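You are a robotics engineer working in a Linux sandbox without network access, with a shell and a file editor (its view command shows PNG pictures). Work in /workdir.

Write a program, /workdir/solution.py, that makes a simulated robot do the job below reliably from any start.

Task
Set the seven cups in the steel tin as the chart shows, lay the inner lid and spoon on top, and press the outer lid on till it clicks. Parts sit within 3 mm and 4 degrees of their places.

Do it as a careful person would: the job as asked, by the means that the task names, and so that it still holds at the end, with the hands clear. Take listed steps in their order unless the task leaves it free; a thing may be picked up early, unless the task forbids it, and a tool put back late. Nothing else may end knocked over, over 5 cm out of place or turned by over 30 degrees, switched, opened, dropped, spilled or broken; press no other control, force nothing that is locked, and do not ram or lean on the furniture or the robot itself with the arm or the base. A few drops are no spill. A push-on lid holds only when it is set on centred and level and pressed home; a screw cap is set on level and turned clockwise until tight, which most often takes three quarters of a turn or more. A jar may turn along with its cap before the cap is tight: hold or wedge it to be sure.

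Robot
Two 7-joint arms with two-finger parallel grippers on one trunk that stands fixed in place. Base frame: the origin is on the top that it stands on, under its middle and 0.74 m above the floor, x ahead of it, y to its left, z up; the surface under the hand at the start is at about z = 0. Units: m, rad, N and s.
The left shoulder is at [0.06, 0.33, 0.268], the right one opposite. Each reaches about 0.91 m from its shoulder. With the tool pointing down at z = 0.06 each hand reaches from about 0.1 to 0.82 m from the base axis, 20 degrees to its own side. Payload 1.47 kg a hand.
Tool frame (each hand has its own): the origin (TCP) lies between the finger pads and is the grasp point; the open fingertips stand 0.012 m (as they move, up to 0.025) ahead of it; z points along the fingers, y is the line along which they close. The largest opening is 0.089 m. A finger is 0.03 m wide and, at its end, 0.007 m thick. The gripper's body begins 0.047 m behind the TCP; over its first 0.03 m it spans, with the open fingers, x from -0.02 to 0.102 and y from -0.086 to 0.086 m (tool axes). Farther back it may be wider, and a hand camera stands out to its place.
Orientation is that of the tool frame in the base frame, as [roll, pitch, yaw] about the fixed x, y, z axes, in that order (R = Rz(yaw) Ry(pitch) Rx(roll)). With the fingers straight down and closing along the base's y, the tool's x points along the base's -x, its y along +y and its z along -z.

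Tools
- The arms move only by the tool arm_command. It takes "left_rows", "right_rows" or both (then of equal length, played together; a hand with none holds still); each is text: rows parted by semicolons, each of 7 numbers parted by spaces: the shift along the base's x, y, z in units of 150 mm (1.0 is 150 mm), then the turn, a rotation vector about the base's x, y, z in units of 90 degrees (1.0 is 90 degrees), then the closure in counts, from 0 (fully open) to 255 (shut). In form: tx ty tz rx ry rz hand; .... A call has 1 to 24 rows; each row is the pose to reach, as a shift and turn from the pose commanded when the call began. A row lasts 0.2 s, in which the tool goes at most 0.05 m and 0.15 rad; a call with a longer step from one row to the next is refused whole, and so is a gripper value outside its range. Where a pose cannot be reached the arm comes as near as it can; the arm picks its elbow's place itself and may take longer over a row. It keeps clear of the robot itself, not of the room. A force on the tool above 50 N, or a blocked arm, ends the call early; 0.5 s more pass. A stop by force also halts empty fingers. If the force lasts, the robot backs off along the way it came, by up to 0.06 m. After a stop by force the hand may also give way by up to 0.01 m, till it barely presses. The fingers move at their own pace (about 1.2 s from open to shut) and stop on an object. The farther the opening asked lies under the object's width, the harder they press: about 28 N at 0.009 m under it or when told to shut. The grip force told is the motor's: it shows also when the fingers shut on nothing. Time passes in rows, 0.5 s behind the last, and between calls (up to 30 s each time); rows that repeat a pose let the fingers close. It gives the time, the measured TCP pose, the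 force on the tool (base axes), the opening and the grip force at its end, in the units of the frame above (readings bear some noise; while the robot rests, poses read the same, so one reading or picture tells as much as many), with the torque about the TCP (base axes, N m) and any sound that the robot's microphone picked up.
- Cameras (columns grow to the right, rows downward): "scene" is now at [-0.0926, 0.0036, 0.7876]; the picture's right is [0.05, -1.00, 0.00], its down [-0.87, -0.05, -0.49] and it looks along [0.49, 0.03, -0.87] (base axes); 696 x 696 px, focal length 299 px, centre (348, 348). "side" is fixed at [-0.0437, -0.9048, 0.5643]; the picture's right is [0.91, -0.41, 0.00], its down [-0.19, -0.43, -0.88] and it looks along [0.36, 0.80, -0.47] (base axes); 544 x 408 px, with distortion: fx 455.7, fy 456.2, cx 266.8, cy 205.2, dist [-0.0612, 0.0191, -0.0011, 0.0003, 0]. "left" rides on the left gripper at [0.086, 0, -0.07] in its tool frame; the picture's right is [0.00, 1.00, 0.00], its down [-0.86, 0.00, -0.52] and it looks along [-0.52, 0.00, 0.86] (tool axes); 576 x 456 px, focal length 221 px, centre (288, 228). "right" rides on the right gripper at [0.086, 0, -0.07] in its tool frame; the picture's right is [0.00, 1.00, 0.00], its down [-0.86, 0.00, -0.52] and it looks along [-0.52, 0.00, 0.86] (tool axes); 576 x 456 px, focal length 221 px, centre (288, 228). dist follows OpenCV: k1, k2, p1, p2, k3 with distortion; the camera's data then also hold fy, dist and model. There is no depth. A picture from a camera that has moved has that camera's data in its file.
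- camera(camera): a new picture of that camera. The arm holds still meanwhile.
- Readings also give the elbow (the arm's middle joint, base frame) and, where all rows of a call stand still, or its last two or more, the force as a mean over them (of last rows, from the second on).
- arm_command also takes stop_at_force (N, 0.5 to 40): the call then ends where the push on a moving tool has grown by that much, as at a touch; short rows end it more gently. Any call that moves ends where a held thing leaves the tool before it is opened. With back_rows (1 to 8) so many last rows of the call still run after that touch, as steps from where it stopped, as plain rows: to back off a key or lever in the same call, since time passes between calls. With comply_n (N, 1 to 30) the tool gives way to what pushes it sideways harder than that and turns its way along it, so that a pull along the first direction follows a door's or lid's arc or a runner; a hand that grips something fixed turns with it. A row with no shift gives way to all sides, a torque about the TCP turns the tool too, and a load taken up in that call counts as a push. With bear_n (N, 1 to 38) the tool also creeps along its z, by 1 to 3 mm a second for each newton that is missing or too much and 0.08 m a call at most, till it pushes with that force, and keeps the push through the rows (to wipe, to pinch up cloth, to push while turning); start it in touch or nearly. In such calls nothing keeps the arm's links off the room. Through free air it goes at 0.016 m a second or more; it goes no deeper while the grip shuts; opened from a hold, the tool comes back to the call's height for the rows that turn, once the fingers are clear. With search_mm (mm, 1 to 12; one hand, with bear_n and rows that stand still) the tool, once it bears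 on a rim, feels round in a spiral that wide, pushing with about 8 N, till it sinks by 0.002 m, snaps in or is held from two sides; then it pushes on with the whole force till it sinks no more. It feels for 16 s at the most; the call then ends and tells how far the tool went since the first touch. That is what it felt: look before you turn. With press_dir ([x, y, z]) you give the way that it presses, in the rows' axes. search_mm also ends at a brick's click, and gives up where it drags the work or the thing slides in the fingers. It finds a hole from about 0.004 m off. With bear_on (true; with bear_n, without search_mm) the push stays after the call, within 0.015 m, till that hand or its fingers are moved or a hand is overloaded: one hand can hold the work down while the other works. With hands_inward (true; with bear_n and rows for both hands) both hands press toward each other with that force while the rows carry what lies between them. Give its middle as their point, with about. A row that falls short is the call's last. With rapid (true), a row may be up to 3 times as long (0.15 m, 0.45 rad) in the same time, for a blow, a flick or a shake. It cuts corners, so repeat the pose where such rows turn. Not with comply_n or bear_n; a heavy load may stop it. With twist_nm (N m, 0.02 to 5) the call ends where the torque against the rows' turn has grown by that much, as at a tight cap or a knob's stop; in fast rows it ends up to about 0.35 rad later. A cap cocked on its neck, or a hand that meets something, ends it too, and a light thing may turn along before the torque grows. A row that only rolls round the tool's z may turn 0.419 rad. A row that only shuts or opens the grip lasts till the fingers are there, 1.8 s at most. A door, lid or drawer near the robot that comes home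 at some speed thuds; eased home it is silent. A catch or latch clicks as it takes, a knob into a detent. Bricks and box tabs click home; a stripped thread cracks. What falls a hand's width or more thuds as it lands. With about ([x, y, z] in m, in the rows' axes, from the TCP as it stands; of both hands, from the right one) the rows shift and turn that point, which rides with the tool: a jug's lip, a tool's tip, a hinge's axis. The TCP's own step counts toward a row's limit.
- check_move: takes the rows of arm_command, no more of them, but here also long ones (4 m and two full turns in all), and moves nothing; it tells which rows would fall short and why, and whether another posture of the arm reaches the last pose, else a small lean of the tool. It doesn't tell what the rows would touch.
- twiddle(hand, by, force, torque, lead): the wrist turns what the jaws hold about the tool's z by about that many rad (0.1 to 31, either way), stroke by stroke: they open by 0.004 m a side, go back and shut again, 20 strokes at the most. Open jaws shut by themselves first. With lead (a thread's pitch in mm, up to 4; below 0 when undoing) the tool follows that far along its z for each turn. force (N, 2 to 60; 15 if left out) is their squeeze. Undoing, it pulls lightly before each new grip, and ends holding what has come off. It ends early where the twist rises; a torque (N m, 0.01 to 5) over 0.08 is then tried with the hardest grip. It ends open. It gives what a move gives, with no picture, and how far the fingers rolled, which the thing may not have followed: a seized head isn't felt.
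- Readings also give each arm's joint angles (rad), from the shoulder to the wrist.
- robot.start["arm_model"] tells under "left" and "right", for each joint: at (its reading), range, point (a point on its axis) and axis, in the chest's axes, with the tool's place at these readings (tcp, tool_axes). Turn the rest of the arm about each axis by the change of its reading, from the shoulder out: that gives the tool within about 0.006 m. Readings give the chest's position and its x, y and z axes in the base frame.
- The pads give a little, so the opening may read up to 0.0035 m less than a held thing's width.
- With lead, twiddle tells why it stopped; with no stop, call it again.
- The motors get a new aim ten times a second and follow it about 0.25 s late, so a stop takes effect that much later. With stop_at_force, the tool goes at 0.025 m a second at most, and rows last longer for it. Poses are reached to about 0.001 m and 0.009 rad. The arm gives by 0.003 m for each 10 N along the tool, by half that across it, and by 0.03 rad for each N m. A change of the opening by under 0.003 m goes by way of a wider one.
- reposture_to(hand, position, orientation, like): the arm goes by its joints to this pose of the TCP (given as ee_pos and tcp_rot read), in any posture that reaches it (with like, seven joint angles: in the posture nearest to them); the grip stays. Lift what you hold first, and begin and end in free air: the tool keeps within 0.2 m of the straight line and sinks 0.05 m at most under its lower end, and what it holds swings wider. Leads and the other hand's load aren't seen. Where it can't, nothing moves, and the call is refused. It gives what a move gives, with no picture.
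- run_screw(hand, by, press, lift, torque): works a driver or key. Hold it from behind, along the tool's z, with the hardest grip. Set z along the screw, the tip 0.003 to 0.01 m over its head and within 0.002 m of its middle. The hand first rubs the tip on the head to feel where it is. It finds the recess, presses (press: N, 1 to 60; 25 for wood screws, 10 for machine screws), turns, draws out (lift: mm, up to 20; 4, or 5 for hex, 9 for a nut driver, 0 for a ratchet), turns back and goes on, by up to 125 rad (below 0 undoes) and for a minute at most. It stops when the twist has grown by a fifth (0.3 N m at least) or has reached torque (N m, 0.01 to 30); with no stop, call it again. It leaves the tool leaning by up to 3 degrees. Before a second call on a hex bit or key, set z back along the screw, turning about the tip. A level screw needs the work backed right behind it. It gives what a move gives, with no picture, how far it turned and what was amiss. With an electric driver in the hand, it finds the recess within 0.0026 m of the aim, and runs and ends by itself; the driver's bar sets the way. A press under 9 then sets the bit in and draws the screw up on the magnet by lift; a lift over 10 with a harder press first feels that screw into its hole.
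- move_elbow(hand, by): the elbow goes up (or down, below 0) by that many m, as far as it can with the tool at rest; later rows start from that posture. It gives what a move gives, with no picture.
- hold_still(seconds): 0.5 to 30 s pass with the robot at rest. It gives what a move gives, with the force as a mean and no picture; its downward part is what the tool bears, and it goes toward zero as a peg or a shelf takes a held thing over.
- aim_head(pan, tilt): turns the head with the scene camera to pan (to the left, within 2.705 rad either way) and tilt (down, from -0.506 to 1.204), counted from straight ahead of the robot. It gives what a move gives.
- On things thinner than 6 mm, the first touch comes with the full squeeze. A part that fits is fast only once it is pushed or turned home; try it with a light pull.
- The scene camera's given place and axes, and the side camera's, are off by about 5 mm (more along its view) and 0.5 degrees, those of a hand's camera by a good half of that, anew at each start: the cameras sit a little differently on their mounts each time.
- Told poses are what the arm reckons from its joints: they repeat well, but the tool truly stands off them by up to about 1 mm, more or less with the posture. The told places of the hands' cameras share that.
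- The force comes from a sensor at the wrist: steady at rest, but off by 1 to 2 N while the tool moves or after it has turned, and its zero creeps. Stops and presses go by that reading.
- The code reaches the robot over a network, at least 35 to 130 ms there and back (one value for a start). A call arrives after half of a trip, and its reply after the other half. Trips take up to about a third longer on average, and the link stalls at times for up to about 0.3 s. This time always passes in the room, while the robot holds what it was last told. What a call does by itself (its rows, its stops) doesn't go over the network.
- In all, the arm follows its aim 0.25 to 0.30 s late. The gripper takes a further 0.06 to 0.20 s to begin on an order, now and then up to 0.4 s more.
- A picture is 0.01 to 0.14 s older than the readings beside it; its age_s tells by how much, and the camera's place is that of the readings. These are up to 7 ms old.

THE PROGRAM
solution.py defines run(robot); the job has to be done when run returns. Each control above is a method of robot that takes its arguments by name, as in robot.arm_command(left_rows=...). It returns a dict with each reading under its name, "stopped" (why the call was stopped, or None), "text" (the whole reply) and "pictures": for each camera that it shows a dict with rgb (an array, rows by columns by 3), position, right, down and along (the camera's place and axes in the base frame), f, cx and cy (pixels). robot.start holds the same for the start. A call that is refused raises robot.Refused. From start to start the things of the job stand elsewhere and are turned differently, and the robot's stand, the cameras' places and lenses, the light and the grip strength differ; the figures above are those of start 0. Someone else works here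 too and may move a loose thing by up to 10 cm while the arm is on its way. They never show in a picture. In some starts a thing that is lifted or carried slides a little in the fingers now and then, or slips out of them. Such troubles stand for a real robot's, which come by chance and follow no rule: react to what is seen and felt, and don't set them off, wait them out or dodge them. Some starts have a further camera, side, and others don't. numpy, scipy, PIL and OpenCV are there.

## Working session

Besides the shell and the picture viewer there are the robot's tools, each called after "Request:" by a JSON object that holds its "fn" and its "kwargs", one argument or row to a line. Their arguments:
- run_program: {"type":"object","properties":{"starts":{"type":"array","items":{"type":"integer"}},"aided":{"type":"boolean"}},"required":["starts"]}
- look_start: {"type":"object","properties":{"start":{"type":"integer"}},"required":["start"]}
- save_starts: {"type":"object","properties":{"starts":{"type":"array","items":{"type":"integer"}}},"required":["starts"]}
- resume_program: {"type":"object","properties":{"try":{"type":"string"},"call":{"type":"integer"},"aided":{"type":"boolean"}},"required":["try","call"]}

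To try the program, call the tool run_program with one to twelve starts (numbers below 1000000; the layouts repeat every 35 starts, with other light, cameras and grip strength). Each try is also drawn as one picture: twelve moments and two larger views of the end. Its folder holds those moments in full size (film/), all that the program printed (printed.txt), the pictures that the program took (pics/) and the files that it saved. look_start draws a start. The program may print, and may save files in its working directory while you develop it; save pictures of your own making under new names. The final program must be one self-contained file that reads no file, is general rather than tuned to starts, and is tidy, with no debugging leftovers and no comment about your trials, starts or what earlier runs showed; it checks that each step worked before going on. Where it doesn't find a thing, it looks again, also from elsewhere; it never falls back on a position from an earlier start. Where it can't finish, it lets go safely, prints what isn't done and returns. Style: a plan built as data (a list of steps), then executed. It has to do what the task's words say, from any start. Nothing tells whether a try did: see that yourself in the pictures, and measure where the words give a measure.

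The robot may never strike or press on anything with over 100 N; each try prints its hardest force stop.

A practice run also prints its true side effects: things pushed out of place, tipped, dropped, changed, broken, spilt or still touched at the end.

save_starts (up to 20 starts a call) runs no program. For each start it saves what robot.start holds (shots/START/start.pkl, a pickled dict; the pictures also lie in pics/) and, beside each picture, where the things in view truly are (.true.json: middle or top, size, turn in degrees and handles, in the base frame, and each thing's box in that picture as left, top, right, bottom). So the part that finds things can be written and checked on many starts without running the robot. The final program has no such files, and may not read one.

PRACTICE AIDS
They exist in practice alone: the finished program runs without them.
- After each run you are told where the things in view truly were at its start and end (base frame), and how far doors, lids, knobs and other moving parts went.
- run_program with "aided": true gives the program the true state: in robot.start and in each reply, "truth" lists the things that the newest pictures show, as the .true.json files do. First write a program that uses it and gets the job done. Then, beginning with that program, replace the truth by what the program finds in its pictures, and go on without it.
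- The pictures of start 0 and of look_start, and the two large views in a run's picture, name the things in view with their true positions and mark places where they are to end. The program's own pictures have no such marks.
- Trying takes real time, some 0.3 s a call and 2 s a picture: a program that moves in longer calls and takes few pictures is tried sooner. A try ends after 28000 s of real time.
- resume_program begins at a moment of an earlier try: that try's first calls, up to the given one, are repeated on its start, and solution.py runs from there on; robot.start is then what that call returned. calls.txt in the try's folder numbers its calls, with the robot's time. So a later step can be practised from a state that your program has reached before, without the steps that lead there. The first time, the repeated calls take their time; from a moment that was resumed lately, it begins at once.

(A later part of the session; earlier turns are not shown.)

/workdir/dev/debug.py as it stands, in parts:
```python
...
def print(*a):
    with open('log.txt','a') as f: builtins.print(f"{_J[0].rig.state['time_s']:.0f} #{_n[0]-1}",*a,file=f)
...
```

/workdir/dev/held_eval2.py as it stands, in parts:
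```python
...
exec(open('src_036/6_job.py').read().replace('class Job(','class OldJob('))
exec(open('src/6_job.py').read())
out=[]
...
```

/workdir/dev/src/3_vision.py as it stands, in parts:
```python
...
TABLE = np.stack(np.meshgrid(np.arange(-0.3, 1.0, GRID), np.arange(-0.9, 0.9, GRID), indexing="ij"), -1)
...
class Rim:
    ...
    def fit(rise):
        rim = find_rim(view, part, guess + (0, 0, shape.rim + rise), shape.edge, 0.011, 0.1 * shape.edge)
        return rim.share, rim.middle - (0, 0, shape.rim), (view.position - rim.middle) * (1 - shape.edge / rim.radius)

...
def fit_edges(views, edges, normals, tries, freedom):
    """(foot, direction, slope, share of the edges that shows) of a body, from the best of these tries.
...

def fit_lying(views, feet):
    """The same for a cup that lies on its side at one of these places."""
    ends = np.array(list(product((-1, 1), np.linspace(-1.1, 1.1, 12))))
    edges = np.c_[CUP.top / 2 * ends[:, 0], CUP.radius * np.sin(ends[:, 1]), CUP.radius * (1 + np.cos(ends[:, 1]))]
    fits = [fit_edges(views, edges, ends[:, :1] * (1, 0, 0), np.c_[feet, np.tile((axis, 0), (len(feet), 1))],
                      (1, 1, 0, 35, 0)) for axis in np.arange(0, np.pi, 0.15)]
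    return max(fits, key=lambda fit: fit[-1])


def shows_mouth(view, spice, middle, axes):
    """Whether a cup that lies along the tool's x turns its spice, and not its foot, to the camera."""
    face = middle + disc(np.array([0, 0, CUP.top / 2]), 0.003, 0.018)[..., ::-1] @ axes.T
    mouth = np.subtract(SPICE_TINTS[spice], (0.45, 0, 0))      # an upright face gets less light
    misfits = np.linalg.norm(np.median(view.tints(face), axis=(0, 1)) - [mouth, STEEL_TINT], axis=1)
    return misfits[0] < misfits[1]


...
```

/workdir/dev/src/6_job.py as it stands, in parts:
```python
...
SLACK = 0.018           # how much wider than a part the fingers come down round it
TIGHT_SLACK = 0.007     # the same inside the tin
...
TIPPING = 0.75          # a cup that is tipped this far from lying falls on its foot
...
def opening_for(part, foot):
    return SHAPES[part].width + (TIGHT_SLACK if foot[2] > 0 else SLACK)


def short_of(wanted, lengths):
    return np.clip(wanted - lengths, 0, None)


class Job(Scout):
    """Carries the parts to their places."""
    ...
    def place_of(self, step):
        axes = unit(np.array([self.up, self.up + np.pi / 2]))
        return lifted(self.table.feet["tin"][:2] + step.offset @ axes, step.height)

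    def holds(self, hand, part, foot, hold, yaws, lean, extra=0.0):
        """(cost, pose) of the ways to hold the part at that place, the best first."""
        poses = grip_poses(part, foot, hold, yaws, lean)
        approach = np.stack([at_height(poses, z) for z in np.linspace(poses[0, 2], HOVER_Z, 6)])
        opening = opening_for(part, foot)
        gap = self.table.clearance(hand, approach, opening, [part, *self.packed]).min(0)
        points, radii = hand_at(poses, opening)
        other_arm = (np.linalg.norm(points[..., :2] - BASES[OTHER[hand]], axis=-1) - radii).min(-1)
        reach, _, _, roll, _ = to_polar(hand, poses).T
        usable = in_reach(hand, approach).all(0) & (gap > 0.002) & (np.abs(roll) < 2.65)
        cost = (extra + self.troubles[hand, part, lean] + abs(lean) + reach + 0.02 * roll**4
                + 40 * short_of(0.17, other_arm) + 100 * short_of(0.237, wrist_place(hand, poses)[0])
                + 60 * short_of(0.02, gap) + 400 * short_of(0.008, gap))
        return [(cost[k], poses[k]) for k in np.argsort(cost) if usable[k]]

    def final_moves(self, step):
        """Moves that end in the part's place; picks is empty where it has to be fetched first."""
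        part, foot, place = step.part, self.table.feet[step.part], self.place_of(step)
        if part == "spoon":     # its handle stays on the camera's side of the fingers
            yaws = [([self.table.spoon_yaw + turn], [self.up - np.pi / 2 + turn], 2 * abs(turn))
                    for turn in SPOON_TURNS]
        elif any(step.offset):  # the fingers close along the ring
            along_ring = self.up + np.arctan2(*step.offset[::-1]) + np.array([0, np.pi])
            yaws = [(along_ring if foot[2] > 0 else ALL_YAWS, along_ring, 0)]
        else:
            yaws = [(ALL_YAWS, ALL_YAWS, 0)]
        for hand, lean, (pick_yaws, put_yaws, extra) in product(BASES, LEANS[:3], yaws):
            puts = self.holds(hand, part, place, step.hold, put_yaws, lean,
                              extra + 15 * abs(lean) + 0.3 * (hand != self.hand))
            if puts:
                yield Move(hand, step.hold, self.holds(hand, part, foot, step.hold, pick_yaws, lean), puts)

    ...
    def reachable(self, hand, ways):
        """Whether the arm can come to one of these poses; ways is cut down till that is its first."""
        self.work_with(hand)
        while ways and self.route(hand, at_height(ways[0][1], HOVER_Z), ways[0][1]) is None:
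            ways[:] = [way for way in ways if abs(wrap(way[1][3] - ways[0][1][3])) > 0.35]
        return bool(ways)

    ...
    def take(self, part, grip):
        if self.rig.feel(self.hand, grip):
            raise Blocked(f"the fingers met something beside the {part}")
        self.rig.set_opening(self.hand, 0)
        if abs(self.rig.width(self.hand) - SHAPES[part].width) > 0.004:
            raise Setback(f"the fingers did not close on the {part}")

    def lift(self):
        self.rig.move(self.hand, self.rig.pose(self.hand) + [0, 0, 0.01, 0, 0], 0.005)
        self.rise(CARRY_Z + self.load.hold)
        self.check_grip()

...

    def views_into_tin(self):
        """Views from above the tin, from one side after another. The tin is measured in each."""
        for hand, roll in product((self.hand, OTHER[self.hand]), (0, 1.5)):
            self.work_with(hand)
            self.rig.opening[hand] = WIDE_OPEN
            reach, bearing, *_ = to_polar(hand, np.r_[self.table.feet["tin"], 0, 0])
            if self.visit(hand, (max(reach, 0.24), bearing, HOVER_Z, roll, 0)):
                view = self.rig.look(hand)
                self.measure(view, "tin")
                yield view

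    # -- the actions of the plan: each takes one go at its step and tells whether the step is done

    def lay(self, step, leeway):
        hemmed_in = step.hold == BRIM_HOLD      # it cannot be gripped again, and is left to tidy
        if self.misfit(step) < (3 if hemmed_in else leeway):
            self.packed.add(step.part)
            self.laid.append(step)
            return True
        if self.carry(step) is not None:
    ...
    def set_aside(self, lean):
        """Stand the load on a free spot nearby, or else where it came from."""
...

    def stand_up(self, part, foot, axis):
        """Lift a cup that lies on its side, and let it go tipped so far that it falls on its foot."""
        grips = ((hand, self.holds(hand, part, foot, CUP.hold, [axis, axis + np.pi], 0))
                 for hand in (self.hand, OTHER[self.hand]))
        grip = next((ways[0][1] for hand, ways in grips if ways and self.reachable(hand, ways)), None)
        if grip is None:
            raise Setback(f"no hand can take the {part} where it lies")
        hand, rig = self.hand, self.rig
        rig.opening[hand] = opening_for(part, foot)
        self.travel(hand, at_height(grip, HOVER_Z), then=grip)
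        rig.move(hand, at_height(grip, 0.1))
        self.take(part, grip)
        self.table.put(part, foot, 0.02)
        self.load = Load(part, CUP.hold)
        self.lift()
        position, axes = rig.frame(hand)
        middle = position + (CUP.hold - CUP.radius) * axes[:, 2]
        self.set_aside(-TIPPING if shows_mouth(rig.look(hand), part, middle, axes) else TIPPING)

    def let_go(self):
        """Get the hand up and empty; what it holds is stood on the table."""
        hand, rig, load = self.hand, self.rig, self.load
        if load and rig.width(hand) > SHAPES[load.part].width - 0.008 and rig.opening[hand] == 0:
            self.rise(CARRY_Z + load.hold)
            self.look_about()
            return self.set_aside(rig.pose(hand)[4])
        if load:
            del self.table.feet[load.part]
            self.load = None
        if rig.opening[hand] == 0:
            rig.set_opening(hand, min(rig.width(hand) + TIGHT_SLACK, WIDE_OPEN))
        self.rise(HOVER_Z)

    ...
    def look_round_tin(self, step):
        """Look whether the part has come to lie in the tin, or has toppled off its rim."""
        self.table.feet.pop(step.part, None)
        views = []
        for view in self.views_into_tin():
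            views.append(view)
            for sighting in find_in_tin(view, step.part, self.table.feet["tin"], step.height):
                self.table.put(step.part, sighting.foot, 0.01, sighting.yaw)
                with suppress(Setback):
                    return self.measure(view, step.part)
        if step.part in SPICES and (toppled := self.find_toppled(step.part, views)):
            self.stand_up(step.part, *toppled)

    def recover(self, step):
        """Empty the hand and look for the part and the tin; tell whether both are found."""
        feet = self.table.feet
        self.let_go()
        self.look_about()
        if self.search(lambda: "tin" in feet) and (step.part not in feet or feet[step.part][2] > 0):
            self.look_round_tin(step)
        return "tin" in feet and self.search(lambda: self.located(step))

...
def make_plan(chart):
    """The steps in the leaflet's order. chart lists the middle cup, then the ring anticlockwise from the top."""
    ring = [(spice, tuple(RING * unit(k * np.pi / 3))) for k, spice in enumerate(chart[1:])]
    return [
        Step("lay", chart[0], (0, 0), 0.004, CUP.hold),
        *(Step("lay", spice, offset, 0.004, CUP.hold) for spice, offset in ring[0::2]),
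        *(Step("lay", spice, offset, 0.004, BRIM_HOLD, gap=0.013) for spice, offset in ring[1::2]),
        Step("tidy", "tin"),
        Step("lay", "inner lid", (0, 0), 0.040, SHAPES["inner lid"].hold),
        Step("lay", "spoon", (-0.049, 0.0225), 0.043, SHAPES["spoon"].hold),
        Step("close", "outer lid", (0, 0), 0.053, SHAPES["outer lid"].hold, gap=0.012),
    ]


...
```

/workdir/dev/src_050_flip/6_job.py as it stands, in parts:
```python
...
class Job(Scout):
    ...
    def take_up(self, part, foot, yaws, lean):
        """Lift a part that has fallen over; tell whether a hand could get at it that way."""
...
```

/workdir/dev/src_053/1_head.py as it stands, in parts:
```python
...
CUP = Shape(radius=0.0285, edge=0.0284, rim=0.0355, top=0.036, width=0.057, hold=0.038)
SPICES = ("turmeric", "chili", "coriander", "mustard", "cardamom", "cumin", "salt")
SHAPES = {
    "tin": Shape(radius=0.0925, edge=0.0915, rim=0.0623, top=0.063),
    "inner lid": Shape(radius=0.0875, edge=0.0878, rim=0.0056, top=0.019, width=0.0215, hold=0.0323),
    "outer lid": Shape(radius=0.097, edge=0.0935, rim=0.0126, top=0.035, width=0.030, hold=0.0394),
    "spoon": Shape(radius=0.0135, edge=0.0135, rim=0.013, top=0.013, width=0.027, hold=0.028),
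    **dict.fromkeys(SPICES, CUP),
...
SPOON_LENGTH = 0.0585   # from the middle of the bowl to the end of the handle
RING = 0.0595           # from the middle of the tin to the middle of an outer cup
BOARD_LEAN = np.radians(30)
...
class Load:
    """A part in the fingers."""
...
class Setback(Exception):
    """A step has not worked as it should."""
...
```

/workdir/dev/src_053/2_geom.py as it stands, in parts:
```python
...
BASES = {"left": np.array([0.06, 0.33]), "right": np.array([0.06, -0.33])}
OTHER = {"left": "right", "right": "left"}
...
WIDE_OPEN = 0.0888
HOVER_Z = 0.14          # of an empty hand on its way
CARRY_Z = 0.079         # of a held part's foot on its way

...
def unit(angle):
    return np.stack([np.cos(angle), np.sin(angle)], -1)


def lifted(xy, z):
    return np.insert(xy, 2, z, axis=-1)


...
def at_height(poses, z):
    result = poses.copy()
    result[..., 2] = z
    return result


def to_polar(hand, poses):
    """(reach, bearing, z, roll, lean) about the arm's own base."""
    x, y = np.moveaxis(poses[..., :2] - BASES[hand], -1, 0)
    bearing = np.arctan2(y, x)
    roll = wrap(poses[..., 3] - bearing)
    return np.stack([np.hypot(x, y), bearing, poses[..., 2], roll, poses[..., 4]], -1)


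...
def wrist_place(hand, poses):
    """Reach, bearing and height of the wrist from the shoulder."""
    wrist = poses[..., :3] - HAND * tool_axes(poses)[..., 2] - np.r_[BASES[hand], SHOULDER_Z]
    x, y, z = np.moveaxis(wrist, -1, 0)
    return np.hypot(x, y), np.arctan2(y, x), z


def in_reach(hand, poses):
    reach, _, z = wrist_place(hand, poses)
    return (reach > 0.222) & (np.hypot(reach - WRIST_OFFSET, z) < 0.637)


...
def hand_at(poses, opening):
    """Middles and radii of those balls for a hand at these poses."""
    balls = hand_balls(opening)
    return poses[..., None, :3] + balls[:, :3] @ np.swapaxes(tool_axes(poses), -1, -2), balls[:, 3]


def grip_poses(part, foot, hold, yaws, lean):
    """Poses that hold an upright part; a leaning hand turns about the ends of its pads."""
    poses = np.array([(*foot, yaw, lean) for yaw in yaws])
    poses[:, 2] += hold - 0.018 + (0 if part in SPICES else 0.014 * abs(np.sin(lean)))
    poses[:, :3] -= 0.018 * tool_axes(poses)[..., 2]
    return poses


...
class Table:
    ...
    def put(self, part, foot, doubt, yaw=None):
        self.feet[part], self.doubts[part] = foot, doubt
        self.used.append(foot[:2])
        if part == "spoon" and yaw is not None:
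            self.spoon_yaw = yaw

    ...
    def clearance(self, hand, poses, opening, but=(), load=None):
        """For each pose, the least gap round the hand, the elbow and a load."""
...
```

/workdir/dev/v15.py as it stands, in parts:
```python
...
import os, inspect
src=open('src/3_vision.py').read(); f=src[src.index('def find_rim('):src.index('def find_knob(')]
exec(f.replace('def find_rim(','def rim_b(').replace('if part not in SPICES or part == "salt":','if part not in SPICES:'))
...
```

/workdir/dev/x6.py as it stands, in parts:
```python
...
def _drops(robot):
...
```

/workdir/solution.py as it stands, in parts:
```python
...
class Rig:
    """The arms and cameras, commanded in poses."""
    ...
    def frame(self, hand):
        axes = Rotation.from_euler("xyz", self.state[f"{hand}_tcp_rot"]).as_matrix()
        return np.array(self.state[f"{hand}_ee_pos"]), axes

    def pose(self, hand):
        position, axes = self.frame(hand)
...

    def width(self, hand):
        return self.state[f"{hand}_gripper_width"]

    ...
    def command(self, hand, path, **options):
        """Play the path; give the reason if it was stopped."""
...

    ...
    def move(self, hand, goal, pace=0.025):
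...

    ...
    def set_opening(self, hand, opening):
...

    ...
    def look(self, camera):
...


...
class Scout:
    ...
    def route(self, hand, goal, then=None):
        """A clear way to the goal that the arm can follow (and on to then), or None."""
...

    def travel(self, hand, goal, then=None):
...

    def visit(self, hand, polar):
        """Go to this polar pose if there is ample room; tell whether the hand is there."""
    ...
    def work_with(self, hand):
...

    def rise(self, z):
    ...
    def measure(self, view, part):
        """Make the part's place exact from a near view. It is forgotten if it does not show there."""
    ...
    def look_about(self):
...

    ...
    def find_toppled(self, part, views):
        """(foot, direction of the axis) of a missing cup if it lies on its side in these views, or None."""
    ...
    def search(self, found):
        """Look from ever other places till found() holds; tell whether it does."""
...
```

View /workdir/view/a.png

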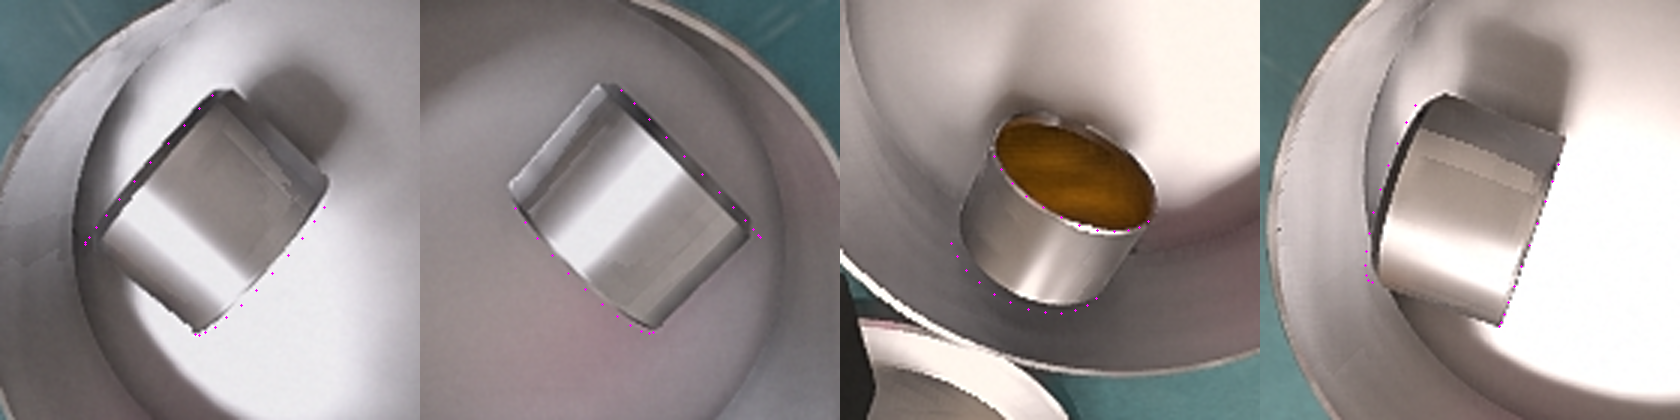

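```bash
cd /workdir/dev; python3 - <<'E'
p='src/2_geom.py'; s=open(p).read()
old='CARRY_Z = 0.079 '
s=s.replace(old,'HIGH_Z = 0.23           # of a hand that must clear a lid standing askew\n'+old,1)
open(p,'w').write(s)

p='src/3_vision.py'; s=open(p).read()
a=s.index("def fit_lying("); b=s.index("def shows_mouth(")
s=s[:a]+'''def fit_lying(views, tin, cups):
    """The same for a cup that lies on its side in the tin, beside the cups that stand there."""
    ends = np.array(list(product((-1, 1), np.linspace(-1.1, 1.1, 12))))
    edges = np.c_[0.0165 * ends[:, 0], CUP.radius * np.sin(ends[:, 1]), CUP.radius * (1 + np.cos(ends[:, 1]))]
    places = TABLE[np.linalg.norm(TABLE - tin[:2], axis=-1) < 0.07]
    fits = [(tin, 0, 0, 0)]
    for axis in np.arange(0, np.pi, 0.15):
        outline = places[:, None] + edges[:, :2] @ unit(np.array([axis, axis + np.pi / 2]))
        free = np.linalg.norm(outline - tin[:2], axis=-1).max(1) < SHAPES["tin"].edge
        for cup in cups:
            free &= np.linalg.norm(outline - cup[:2], axis=-1).min(1) > CUP.radius - 0.002
        if free.any():
            tries = np.c_[places[free], np.tile((FLOOR, axis, 0), (free.sum(), 1))]
            fits.append(fit_edges(views, edges, ends[:, :1] * (1, 0, 0), tries, (1, 1, 0, 35, 0)))
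    return max(fits, key=lambda fit: fit[-1])


'''+s[b:]
open(p,'w').write(s)

p='src/1_head.py'; s=open(p).read()
s=s.replace("RING = 0.0595 ","FLOOR = 0.004           # height of the tin's floor\nRING = 0.0595 ",1)
open(p,'w').write(s)

p='src/6_job.py'; s=open(p).read()
def rep(old,new):
    global s
    assert s.count(old)==1,old
    s=s.replace(old,new)
rep('''    return SHAPES[part].width + (TIGHT_SLACK if foot[2] > 0 else SLACK)''','''    return SHAPES[part].width + (TIGHT_SLACK if foot[2] > 0 and "lid" not in part else SLACK)''')
a=s.index("    def holds("); b=s.index("    def final_moves(")
s=s[:a]+'''    def rated(self, hand, part, poses, opening, extra=0.0):
        """(cost, pose) of those of these grips on the part that will do, the best first."""
        approach = np.stack([at_height(poses, z) for z in np.linspace(poses[0, 2], HOVER_Z, 6)])
        gap = self.table.clearance(hand, approach, opening, [part, *self.packed]).min(0)
        points, radii = hand_at(poses, opening)
        other_arm = (np.linalg.norm(points[..., :2] - BASES[OTHER[hand]], axis=-1) - radii).min(-1)
        reach, _, _, roll, lean = to_polar(hand, poses).T
        usable = in_reach(hand, approach).all(0) & (gap > 0.002) & (np.abs(roll) < 2.65)
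        cost = (extra + np.abs(lean) + reach + 0.02 * roll**4
                + 40 * short_of(0.17, other_arm) + 100 * short_of(0.237, wrist_place(hand, poses)[0])
                + 60 * short_of(0.02, gap) + 400 * short_of(0.008, gap))
        return [(cost[k], poses[k]) for k in np.argsort(cost) if usable[k]]

    def holds(self, hand, part, foot, hold, yaws, lean, extra=0.0):
        """(cost, pose) of the ways to hold the upright part at that place, the best first."""
        poses = grip_poses(part, foot, hold, yaws, lean)
        return self.rated(hand, part, poses, opening_for(part, foot), extra + self.troubles[hand, part, lean])

'''+s[b:]
a=s.index("    def views_into_tin("); b=s.index("    # -- the actions of the plan")
s=s[:a]+'''    def views_onto(self, part, z):
        """Views from that height above a part, from one side after another."""
        for hand, roll in product((self.hand, OTHER[self.hand]), (0, 1.5)):
            self.work_with(hand)
            self.rig.opening[hand] = WIDE_OPEN
            reach, bearing, *_ = to_polar(hand, np.r_[self.table.feet[part], 0, 0])
            if self.visit(hand, (max(reach, 0.24), bearing, z, roll, 0)):
                yield self.rig.look(hand)

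    def views_into_tin(self):
        """Near views from above the tin, which is measured in each."""
        for view in self.views_onto("tin", HOVER_Z):
            self.measure(view, "tin")
            yield view

'''+s[b:]
a=s.index("    def stand_up("); b=s.index("    def let_go(")
s=s[:a]+'''    def take_up(self, part, foot, direction, slope):
        """Lift a part that lies awry. The fingers close across that direction and lean with its slope."""
        rig, hold, opening = self.rig, SHAPES[part].hold, opening_for(part, foot)
        tcp = foot + hold * lifted(np.sin(slope) * unit(direction), np.cos(slope))
        poses = np.array([[*tcp, direction, slope], [*tcp, direction + np.pi, -slope]])
        grips = ((hand, self.rated(hand, part, poses, opening)) for hand in (self.hand, OTHER[self.hand]))
        grip = next((ways[0][1] for hand, ways in grips if ways and self.reachable(hand, ways)), None)
        if grip is None:
            raise Setback(f"no hand can take the {part} where it lies")
        rig.opening[self.hand] = opening
        self.travel(self.hand, at_height(grip, HIGH_Z), then=grip)
        rig.move(self.hand, grip + [0, 0, 0.06, 0, 0])
        self.take(part, grip)
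        self.table.put(part, foot * (1, 1, 0), 0.02)
        self.load = Load(part, hold)
        self.lift()

    def stand_up(self, part, foot, axis):
        """Lift a cup that lies on its side, and let it go tipped so far that it falls on its foot."""
        self.take_up(part, foot, axis, 0)
        position, axes = self.rig.frame(self.hand)
        middle = position + (CUP.hold - CUP.radius) * axes[:, 2]
        self.set_aside(-TIPPING if shows_mouth(self.rig.look(self.hand), part, middle, axes) else TIPPING)

    def take_off(self, lid):
        """If the lid has come to rest on the tin or on the other lid, lay it on the table."""
        for prop in [part for part in ("tin", "outer lid") if part in self.table.feet]:
            self.rise(HIGH_Z)
            views = list(islice(self.views_onto(prop, HIGH_Z), 2))
            *lie, share = fit_propped(views, lid, prop, self.table.feet[prop]) if views else (0,)
            if share > 0.75:
                self.take_up(lid, *lie)
                self.rise(HIGH_Z)
                return self.set_aside(0)

'''+s[b:]
rep('''        if step.part in SPICES and (toppled := self.find_toppled(step.part, views)):
            self.stand_up(step.part, *toppled)
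''','''        if step.part not in SPICES or not views:
            return
        if toppled := self.find_toppled(step.part, views):
            self.stand_up(step.part, *toppled)
        elif step.part not in self.table.feet:
            foot, axis, _, share = fit_lying(views, self.table.feet["tin"], [self.place_of(cup) for cup in self.laid])
            if share > 0.72:
                self.stand_up(step.part, foot, axis)
''')
rep('''"""Look whether the part has come to lie in the tin, or has toppled off its rim."""''','''"""Look whether the part has come to lie in the tin, or has toppled off its rim to either side."""''')
rep('''        self.let_go()
        self.look_about()
        if self.search(''','''        self.let_go()
        if "lid" in step.part and step.part not in feet:
            self.take_off(step.part)
        self.look_about()
        if self.search(''')
s=s.replace("(0, 0), 0.004, CUP.hold","(0, 0), FLOOR, CUP.hold").replace("offset, 0.004, ","offset, FLOOR, ")
open(p,'w').write(s)
E
cat > x10.py <<'E'

# ---- harness: let parts go on their way to the tin
_truth={}
_v2=Rig.view
def _v3(self,reply,camera):
    v=_v2(self,reply,camera); _truth.update(v.T)
    for p in DROP: _last.pop(p,None)
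    return v
Rig.view=_v3
ROUNDS=40; _drops=Counter(); _lower=Job.lower; _rng=[None]
def _state(p):
    t=_truth[p]; c=np.array(t['centre']); d=c-_truth['tin']['centre']
    o=f"at {c*1000} tilt {t['tilt']} r {np.linalg.norm(d[:2])*1000:.0f} dir {np.degrees(np.arctan2(d[1],d[0])):.0f} z {t['foot_top_z'][0]*1000:.0f}"
    if p=='inner lid': o+=f" from outer {np.linalg.norm((c-_truth['outer lid']['centre'])[:2])*1000:.0f}"
    return o
def _lo(self,step,pose):
    p=step.part
    if p not in DROP: return _lower(self,step,pose)
    if _drops[p]>=DROP[p][0]:
        if p=='inner lid' and SKIP: self.set_aside(pose[4]); self.packed.add(p); raise Setback('skipped')
        return _lower(self,step,pose)
    _drops[p]+=1; rig,hand=self.rig,self.hand
    _rng[0]=_rng[0] or np.random.default_rng(int(abs(self.table.feet['tin'][0])*1e6))
    path=self.route(hand,at_height(pose,CARRY_Z+step.hold)); r=np.linalg.norm(path[:,:2]-self.table.feet['tin'][:2],axis=1)
    want=_rng[0].uniform(*DROP[p][1:]); k=int(np.argmax(r<want)) if (r<want).any() else len(path)-1
    goal=path[k].copy()
    if k and r[k]<want: goal+=np.r_[(path[k-1]-path[k])[:3]*(want-r[k])/(r[k-1]-r[k]),0,0]
    rig.command(hand,np.vstack([path[:k],goal]))
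    rig.set_opening(hand,SHAPES[p].width+.02); self.rise(.16); rig.set_opening(hand,0); rig.look(hand); rig.look('scene')
    print('DROP',p,_drops[p],'%.0f'%(want*1000),_state(p)); raise Setback('dropped')
Job.lower=_lo
_fp=fit_propped
def fit_propped(views,part,prop,base):
    f=_fp(views,part,prop,base); print('  PROP',prop,f[0]*1000,np.degrees(f[1:3]),'%.2f'%f[3]); return f
_fl=fit_lying
def fit_lying(views,tin,cups):
    f=_fl(views,tin,cups); print('  LYING',f[0]*1000,np.degrees(f[1:3]),'%.2f'%f[3]); return f
_tu=Job.take_up
def _t(self,part,*a):
    _tu(self,part,*a); print('  TAKEN',self.hand,self.rig.width(self.hand))
Job.take_up=_t
_mp=make_plan
def make_plan(chart): return [s for s in _mp(chart) if not SKIP or 'lid' in s.part]
E
echo "DROP={'inner lid':(4,.04,.3),'outer lid':(4,0,.19)}; SKIP=True" > x10a.py; cat src/*.py debug.py x10a.py x10.py > ../solution.py; awk 'length>120' src/*.py; ./py -c "exec(open('../solution.py').read())"
```

```text
(no output)
```

Request:
{"fn": "run_program", "kwargs": {
  "starts": [266,267,268,269,270,271],
  "aided": true
}}

```text
start 266: the program ran to its end; ended at 1197 s after 978 calls; force stops 0; side effects: dabba lid is still touched; picture: runs/054_start266/film.png
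truly, at the start (base frame, m): steel spice tin middle [0.214, -0.066, 0.032], turned 2.0 degrees; turmeric cup middle [0.435, -0.193, 0.018], turned 77.0 degrees; chili cup middle [0.286, -0.475, 0.018], turned -118.0 degrees; coriander cup middle [0.262, -0.223, 0.018], turned -70.0 degrees; mustard seed cup middle [0.35, -0.226, 0.018], turned -93.0 degrees; cardamom cup middle [0.298, -0.348, 0.018], turned -60.0 degrees; cumin cup middle [0.157, -0.243, 0.018], turned 131.0 degrees; salt cup middle [0.181, -0.367, 0.018], turned 125.0 degrees; inner lid middle [0.374, 0.411, 0.01], turned -174.0 degrees; brass spoon middle [0.413, -0.095, 0.007], turned -141.0 degrees; outer lid middle [0.222, 0.172, 0.018], turned -78.0 degrees; spice chart middle [0.56, -0.412, 0.133], turned -101.0 degrees; leaflet middle [0.603, 0.062, 0.133], turned -91.0 degrees
truly, at the end (base frame, m): steel spice tin middle [0.213, -0.066, 0.032], turned 20.0 degrees; turmeric cup middle [0.435, -0.193, 0.018], turned 77.0 degrees; chili cup middle [0.286, -0.475, 0.018], turned -118.0 degrees; coriander cup middle [0.262, -0.223, 0.018], turned -70.0 degrees; mustard seed cup middle [0.35, -0.226, 0.018], turned -93.0 degrees; cardamom cup middle [0.298, -0.348, 0.018], turned -60.0 degrees; cumin cup middle [0.157, -0.243, 0.018], turned 131.0 degrees; salt cup middle [0.181, -0.367, 0.018], turned 125.0 degrees; inner lid middle [0.325, 0.35, 0.01], turned -53.0 degrees; brass spoon middle [0.413, -0.095, 0.007], turned -141.0 degrees; outer lid middle [0.213, -0.066, 0.072], turned -66.0 degrees; leaflet middle [0.603, 0.062, 0.133], turned -91.0 degrees

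start 267: the program ran to its end; ended at 2705 s after 2058 calls; force stops 0; side effects: none; picture: runs/054_start267/film.png
truly, at the start (base frame, m): steel spice tin middle [0.221, -0.115, 0.032], turned -93.0 degrees; turmeric cup middle [0.312, -0.381, 0.018], turned -89.0 degrees; chili cup middle [0.413, -0.143, 0.018], turned -175.0 degrees; coriander cup middle [0.391, 0.009, 0.018], turned 61.0 degrees; mustard seed cup middle [0.185, -0.307, 0.018], turned 41.0 degrees; cardamom cup middle [0.352, -0.493, 0.018], turned 51.0 degrees; cumin cup middle [0.375, -0.245, 0.018], turned -82.0 degrees; salt cup middle [0.184, -0.477, 0.018], turned -28.0 degrees; inner lid middle [0.247, 0.372, 0.01], turned -101.0 degrees; brass spoon middle [0.375, 0.168, 0.007], turned 34.0 degrees; outer lid middle [0.215, 0.133, 0.018], turned -86.0 degrees; spice chart middle [0.534, -0.395, 0.133], turned -90.0 degrees; leaflet middle [0.569, 0.005, 0.133], turned -90.0 degrees; steelware carton middle [0.58, 0.395, 0.08], turned -88.0 degrees
truly, at the end (base frame, m): steel spice tin middle [0.221, -0.115, 0.032], turned -93.0 degrees; turmeric cup middle [0.312, -0.381, 0.018], turned -89.0 degrees; chili cup middle [0.413, -0.143, 0.018], turned -175.0 degrees; coriander cup middle [0.391, 0.009, 0.018], turned 61.0 degrees; mustard seed cup middle [0.185, -0.307, 0.018], turned 41.0 degrees; cardamom cup middle [0.352, -0.493, 0.018], turned 51.0 degrees; cumin cup middle [0.375, -0.245, 0.018], turned -82.0 degrees; salt cup middle [0.184, -0.477, 0.018], turned -28.0 degrees; inner lid middle [0.343, 0.094, 0.035], turned -150.0 degrees; brass spoon middle [0.375, 0.168, 0.007], turned 34.0 degrees; outer lid middle [0.215, 0.133, 0.018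], turned -86.0 degrees

start 268: the program ran to its end; ended at 1232 s after 871 calls; force stops 0; side effects: none; picture: runs/054_start268/film.png
truly, at the start (base frame, m): steel spice tin middle [0.292, 0.051, 0.032], turned -90.0 degrees; turmeric cup middle [0.098, -0.163, 0.018], turned -20.0 degrees; chili cup middle [0.365, -0.222, 0.018], turned 103.0 degrees; coriander cup middle [0.218, -0.132, 0.018], turned -99.0 degrees; mustard seed cup middle [0.329, -0.132, 0.018], turned -120.0 degrees; cardamom cup middle [0.437, -0.337, 0.018], turned -156.0 degrees; cumin cup middle [0.449, 0.017, 0.018], turned -130.0 degrees; salt cup middle [0.265, -0.254, 0.018], turned -12.0 degrees; inner lid middle [0.221, 0.537, 0.01], turned -161.0 degrees; brass spoon middle [0.417, 0.372, 0.007], turned -38.0 degrees; outer lid middle [0.242, 0.287, 0.018], turned -14.0 degrees; steelware carton middle [0.63, 0.545, 0.08], turned -88.0 degrees; leaflet middle [0.614, 0.157, 0.133], turned -89.0 degrees; spice chart middle [0.612, -0.286, 0.133], turned -90.0 degrees
truly, at the end (base frame, m): steel spice tin middle [0.294, 0.049, 0.032], turned -91.0 degrees; turmeric cup middle [0.098, -0.163, 0.018], turned -20.0 degrees; chili cup middle [0.365, -0.222, 0.018], turned 103.0 degrees; coriander cup middle [0.218, -0.132, 0.018], turned -99.0 degrees; mustard seed cup middle [0.329, -0.132, 0.018], turned -120.0 degrees; cardamom cup middle [0.437, -0.337, 0.018], turned -156.0 degrees; cumin cup middle [0.449, 0.017, 0.018], turned -130.0 degrees; salt cup middle [0.265, -0.254, 0.018], turned -12.0 degrees; inner lid middle [0.25, 0.5, 0.01], turned 98.0 degrees; brass spoon middle [0.417, 0.372, 0.007], turned -38.0 degrees; outer lid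 middle [0.294, 0.049, 0.071], turned 89.0 degrees

start 269: the program ran to its end; ended at 965 s after 721 calls; force stops 0; side effects: none; picture: runs/054_start269/film.png
truly, at the start (base frame, m): steel spice tin middle [0.237, -0.073, 0.032], turned 115.0 degrees; turmeric cup middle [0.345, -0.474, 0.018], turned -179.0 degrees; chili cup middle [0.201, -0.404, 0.018], turned -134.0 degrees; coriander cup middle [0.197, -0.269, 0.018], turned -92.0 degrees; mustard seed cup middle [0.447, -0.022, 0.018], turned -164.0 degrees; cardamom cup middle [0.424, -0.246, 0.018], turned 109.0 degrees; cumin cup middle [0.388, -0.357, 0.018], turned 2.0 degrees; salt cup middle [0.287, -0.278, 0.018], turned -55.0 degrees; inner lid middle [0.342, 0.437, 0.01], turned -139.0 degrees; brass spoon middle [0.44, 0.164, 0.007], turned 5.0 degrees; outer lid middle [0.286, 0.194, 0.018], turned -178.0 degrees; spice chart middle [0.609, -0.327, 0.133], turned -91.0 degrees; leaflet middle [0.609, 0.055, 0.133], turned -90.0 degrees; steelware carton middle [0.63, 0.445, 0.08], turned -88.0 degrees
truly, at the end (base frame, m): steel spice tin middle [0.236, -0.075, 0.032], turned 114.0 degrees; turmeric cup middle [0.345, -0.474, 0.018], turned -179.0 degrees; chili cup middle [0.201, -0.404, 0.018], turned -134.0 degrees; coriander cup middle [0.197, -0.269, 0.018], turned -92.0 degrees; mustard seed cup middle [0.448, -0.022, 0.018], turned -164.0 degrees; cardamom cup middle [0.424, -0.246, 0.018], turned 109.0 degrees; cumin cup middle [0.388, -0.357, 0.018], turned 2.0 degrees; salt cup middle [0.287, -0.278, 0.018], turned -55.0 degrees; inner lid middle [0.326, 0.426, 0.01], turned 13.0 degrees; brass spoon middle [0.44, 0.162, 0.007], turned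 5.0 degrees; outer lid middle [0.236, -0.075, 0.071], turned -146.0 degrees

start 270: the program ran to its end; ended at 1083 s after 784 calls; force stops 0; side effects: none; picture: runs/054_start270/film.png
truly, at the start (base frame, m): steel spice tin middle [0.353, -0.085, 0.032], turned 20.0 degrees; turmeric cup middle [0.39, -0.261, 0.018], turned 146.0 degrees; chili cup middle [0.333, -0.362, 0.018], turned 149.0 degrees; coriander cup middle [0.179, -0.171, 0.018], turned 83.0 degrees; mustard seed cup middle [0.137, -0.051, 0.018], turned -94.0 degrees; cardamom cup middle [0.121, -0.444, 0.018], turned 137.0 degrees; cumin cup middle [0.18, -0.262, 0.018], turned -143.0 degrees; salt cup middle [0.355, -0.468, 0.018], turned -40.0 degrees; inner lid middle [0.311, 0.424, 0.01], turned 76.0 degrees; brass spoon middle [0.468, 0.157, 0.007], turned -68.0 degrees; outer lid middle [0.27, 0.181, 0.018], turned -91.0 degrees; spice chart middle [0.609, -0.325, 0.133], turned -90.0 degrees; leaflet middle [0.61, 0.059, 0.133], turned -91.0 degrees
truly, at the end (base frame, m): steel spice tin middle [0.355, -0.087, 0.032], turned 20.0 degrees; turmeric cup middle [0.39, -0.261, 0.018], turned 146.0 degrees; chili cup middle [0.333, -0.362, 0.018], turned 149.0 degrees; coriander cup middle [0.179, -0.171, 0.018], turned 83.0 degrees; mustard seed cup middle [0.137, -0.051, 0.018], turned -94.0 degrees; cardamom cup middle [0.121, -0.444, 0.018], turned 137.0 degrees; cumin cup middle [0.18, -0.262, 0.018], turned -143.0 degrees; salt cup middle [0.355, -0.468, 0.018], turned -40.0 degrees; inner lid middle [0.326, 0.4, 0.01], turned 149.0 degrees; brass spoon middle [0.465, 0.159, 0.007], turned -67.0 degrees; outer lid middle [0.355, -0.087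, 0.071], turned -117.0 degrees

start 271: the program ran to its end; ended at 2095 s after 1460 calls; force stops 0; side effects: none; picture: runs/054_start271/film.png
truly, at the start (base frame, m): steel spice tin middle [0.228, -0.014, 0.032], turned 6.0 degrees; turmeric cup middle [0.447, 0.013, 0.018], turned 1.0 degrees; chili cup middle [0.398, -0.142, 0.018], turned -62.0 degrees; coriander cup middle [0.451, -0.253, 0.018], turned 22.0 degrees; mustard seed cup middle [0.232, -0.426, 0.018], turned -157.0 degrees; cardamom cup middle [0.23, -0.223, 0.018], turned -29.0 degrees; cumin cup middle [0.327, -0.245, 0.018], turned -92.0 degrees; salt cup middle [0.365, -0.466, 0.018], turned -77.0 degrees; inner lid middle [0.401, 0.494, 0.01], turned -95.0 degrees; brass spoon middle [0.447, 0.266, 0.007], turned -92.0 degrees; outer lid middle [0.26, 0.237, 0.018], turned 66.0 degrees; leaflet middle [0.604, 0.115, 0.133], turned -94.0 degrees; spice chart middle [0.602, -0.34, 0.133], turned -90.0 degrees; steelware carton middle [0.63, 0.495, 0.08], turned -88.0 degrees
truly, at the end (base frame, m): steel spice tin middle [0.228, -0.015, 0.032], turned 6.0 degrees; turmeric cup middle [0.447, 0.013, 0.018], turned 1.0 degrees; chili cup middle [0.398, -0.142, 0.018], turned -62.0 degrees; coriander cup middle [0.451, -0.253, 0.018], turned 22.0 degrees; mustard seed cup middle [0.232, -0.426, 0.018], turned -157.0 degrees; cardamom cup middle [0.23, -0.223, 0.018], turned -29.0 degrees; cumin cup middle [0.327, -0.245, 0.018], turned -92.0 degrees; salt cup middle [0.365, -0.466, 0.018], turned -77.0 degrees; inner lid middle [0.35, 0.45, 0.01], turned -31.0 degrees; brass spoon middle [0.447, 0.266, 0.007], turned -92.0 degrees; outer lid middle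 [0.228, -0.015, 0.071], turned -138.0 degrees
```

```bash
cd /workdir/dev; wc -l src/*.py; grep -h "DROP\|PROP\|TAKEN\|lay \|close \|Not done\|Trace\|STOP" ../runs/054_start267/log.txt | cut -c1-170 | head -80
```

```text
  101 src/1_head.py
  230 src/2_geom.py
  510 src/3_vision.py
  118 src/4_rig.py
  204 src/5_scout.py
  524 src/6_job.py
 1687 total
170 #21 DROP inner lid 1 241 at [343.  94.  35.] tilt 9 r 242 dir 60 z 12 from outer 134
170 #21 lay inner lid: dropped
181 #23   PROP tin [ 221.2 -122.5   66.3] [-101.3    7.2] 0.64
192 #25   PROP outer lid [216.  129.2  23.3] [49.7 -4.3] 0.63
234 #31 lay inner lid: the inner lid does not show where it should
244 #33   PROP tin [ 220.9 -113.    66.3] [69.8  2.6] 0.71
254 #35   PROP outer lid [212.8 138.5  24.8] [139.7   4.8] 0.60
301 #43 lay inner lid: the inner lid does not show where it should
312 #45   PROP tin [ 222.4 -114.6   66.9] [129.3   2.6] 0.64
323 #47   PROP outer lid [343.8  90.2  12.1] [-20.2   6.4] 0.65
362 #53 lay inner lid: the inner lid does not show where it should
372 #55   PROP tin [ 220.1 -114.5   66.1] [53.6 -0.5] 0.72
382 #57   PROP outer lid [217.3 139.5  23.6] [78.   5.7] 0.58
432 #65 lay inner lid: the inner lid does not show where it should
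443 #67   PROP tin [ 224.3 -115.6   66.5] [26.   1.5] 0.66
452 #69   PROP outer lid [343.8  91.   12.1] [-17.    7.7] 0.65
492 #75 lay inner lid: the inner lid does not show where it should
502 #77   PROP tin [ 223.8 -110.7   65.5] [49.7  6.4] 0.68
512 #79   PROP outer lid [213.8 133.   23.3] [70.1 -2.9] 0.59
568 #88 lay inner lid: the inner lid does not show where it should
581 #90   PROP tin [ 220.3 -122.    66.3] [-117.     6.9] 0.64
591 #92   PROP outer lid [343.   91.5  12.1] [-16.6   8.6] 0.65
635 #98 lay inner lid: the inner lid does not show where it should
646 #100   PROP tin [ 222.8 -110.6   65.5] [69.4  5.8] 0.68
656 #102   PROP outer lid [215.8 140.   23.9] [77.3  5.7] 0.58
714 #111 lay inner lid: the inner lid does not show where it should
726 #113   PROP tin [ 221.1 -122.5   66. ] [-103.1    7.6] 0.63
736 #115   PROP outer lid [224.3 138.2  23.7] [40.2 12.5] 0.63
778 #121 lay inner lid: the inner lid does not show where it should
788 #123   PROP tin [ 219.8 -114.3   66.8] [50.4  0.2] 0.71
799 #125   PROP outer lid [214.8 140.   24.4] [110.9   6.2] 0.58
870 #133 lay inner lid: the inner lid does not show where it should
880 #135   PROP tin [ 219.4 -111.8   65.3] [107.4   5. ] 0.70
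890 #137   PROP outer lid [215.5 137.2  25.4] [74.8  1.2] 0.57
946 #146 lay inner lid: the inner lid does not show where it should
959 #148   PROP tin [ 220.9 -121.1   66.3] [-103.8    5.3] 0.65
968 #150   PROP outer lid [222.8 137.5  22.9] [39.5 10.5] 0.63
1009 #156 lay inner lid: the inner lid does not show where it should
1020 #158   PROP tin [ 220.  -113.9   66.8] [42.1  0.2] 0.71
1029 #160   PROP outer lid [215.3 141.5  24.5] [78.3 10.5] 0.58
1047 #165 lay inner lid: the inner lid does not show where it should
1058 #167   PROP tin [ 225.6 -110.4   64.3] [46.8  7.4] 0.65
1069 #169   PROP outer lid [214.3 137.2  23.3] [78.7  1.4] 0.60
1120 #177 lay inner lid: the inner lid does not show where it should
1132 #179   PROP tin [ 225.  -112.1   66.3] [66.6  5.2] 0.65
1142 #181   PROP outer lid [219.3 129.5  23.6] [-4.5  3.3] 0.56
1176 #186 lay inner lid: the inner lid does not show where it should
1186 #188   PROP tin [ 219.9 -114.5   66.8] [51.8 -0.2] 0.70
1195 #190   PROP outer lid [213.3 136.7  23.6] [80.5  1.2] 0.59
1253 #199 lay inner lid: the inner lid does not show where it should
1266 #201   PROP tin [ 221.1 -122.    66. ] [-100.2    6.7] 0.64
1275 #203   PROP outer lid [215.3 132.2  23.3] [15.6 -2.2] 0.62
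1316 #209 lay inner lid: the inner lid does not show where it should
1326 #211   PROP tin [ 220.6 -113.5   66.8] [49.7  1.2] 0.69
1336 #213   PROP outer lid [215.5 142.   24.2] [80.1 10.1] 0.59
1402 #220 lay inner lid: the inner lid does not show where it should
1414 #222   PROP tin [ 219.7 -114.7   66.8] [52.2 -0.5] 0.70
1424 #224   PROP outer lid [212.  137.   26.8] [40.  4.] 0.56
1476 #232 lay inner lid: the inner lid does not show where it should
1487 #234   PROP tin [ 223.  -115.7   65.1] [-42.9   0.7] 0.64
1497 #236   PROP outer lid [345.   95.2  10.3] [-13.4   7.6] 0.68
1518 #242 lay inner lid: the inner lid does not show where it should
1530 #244   PROP tin [ 225.  -115.3   66.8] [39.3  2.8] 0.65
1540 #246   PROP outer lid [215.  134.   23.3] [-38.9  -3.1] 0.65
1579 #252 lay inner lid: the inner lid does not show where it should
1589 #254   PROP tin [ 220.4 -112.5   65. ] [81.6  4.6] 0.69
1599 #256   PROP outer lid [214.5 138.   27.6] [42.1 -2.4] 0.59
1664 #263 lay inner lid: the inner lid needs another grip where it stands
1709 #271 lay inner lid: the inner lid does not show where it should
1721 #273   PROP tin [ 224.  -115.5   67. ] [40.7  1.5] 0.65
1730 #275   PROP outer lid [345.8  95.2  10.8] [-13.8   6.4] 0.68
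1750 #281 lay inner lid: the inner lid does not show where it should
1762 #283   PROP tin [ 223.5 -115.9   65.3] [-40.    1.4] 0.64
1773 #285   PROP outer lid [215.8 133.   23.3] [-20.9  -1. ] 0.60
1793 #291 lay inner lid: the inner lid does not show where it should
1805 #293   PROP tin [ 225.  -111.8   67. ] [65.8  5.7] 0.66
1815 #295   PROP outer lid [345.5  95.5  11. ] [-14.1   5.5] 0.69
1855 #301 lay inner lid: the inner lid does not show where it should
1865 #303   PROP tin [ 220.4 -114.6   66.5] [46.4  0.2] 0.70
1876 #305   PROP outer lid [214.8 138.5  28.3] [39.6 -2.9] 0.59
```

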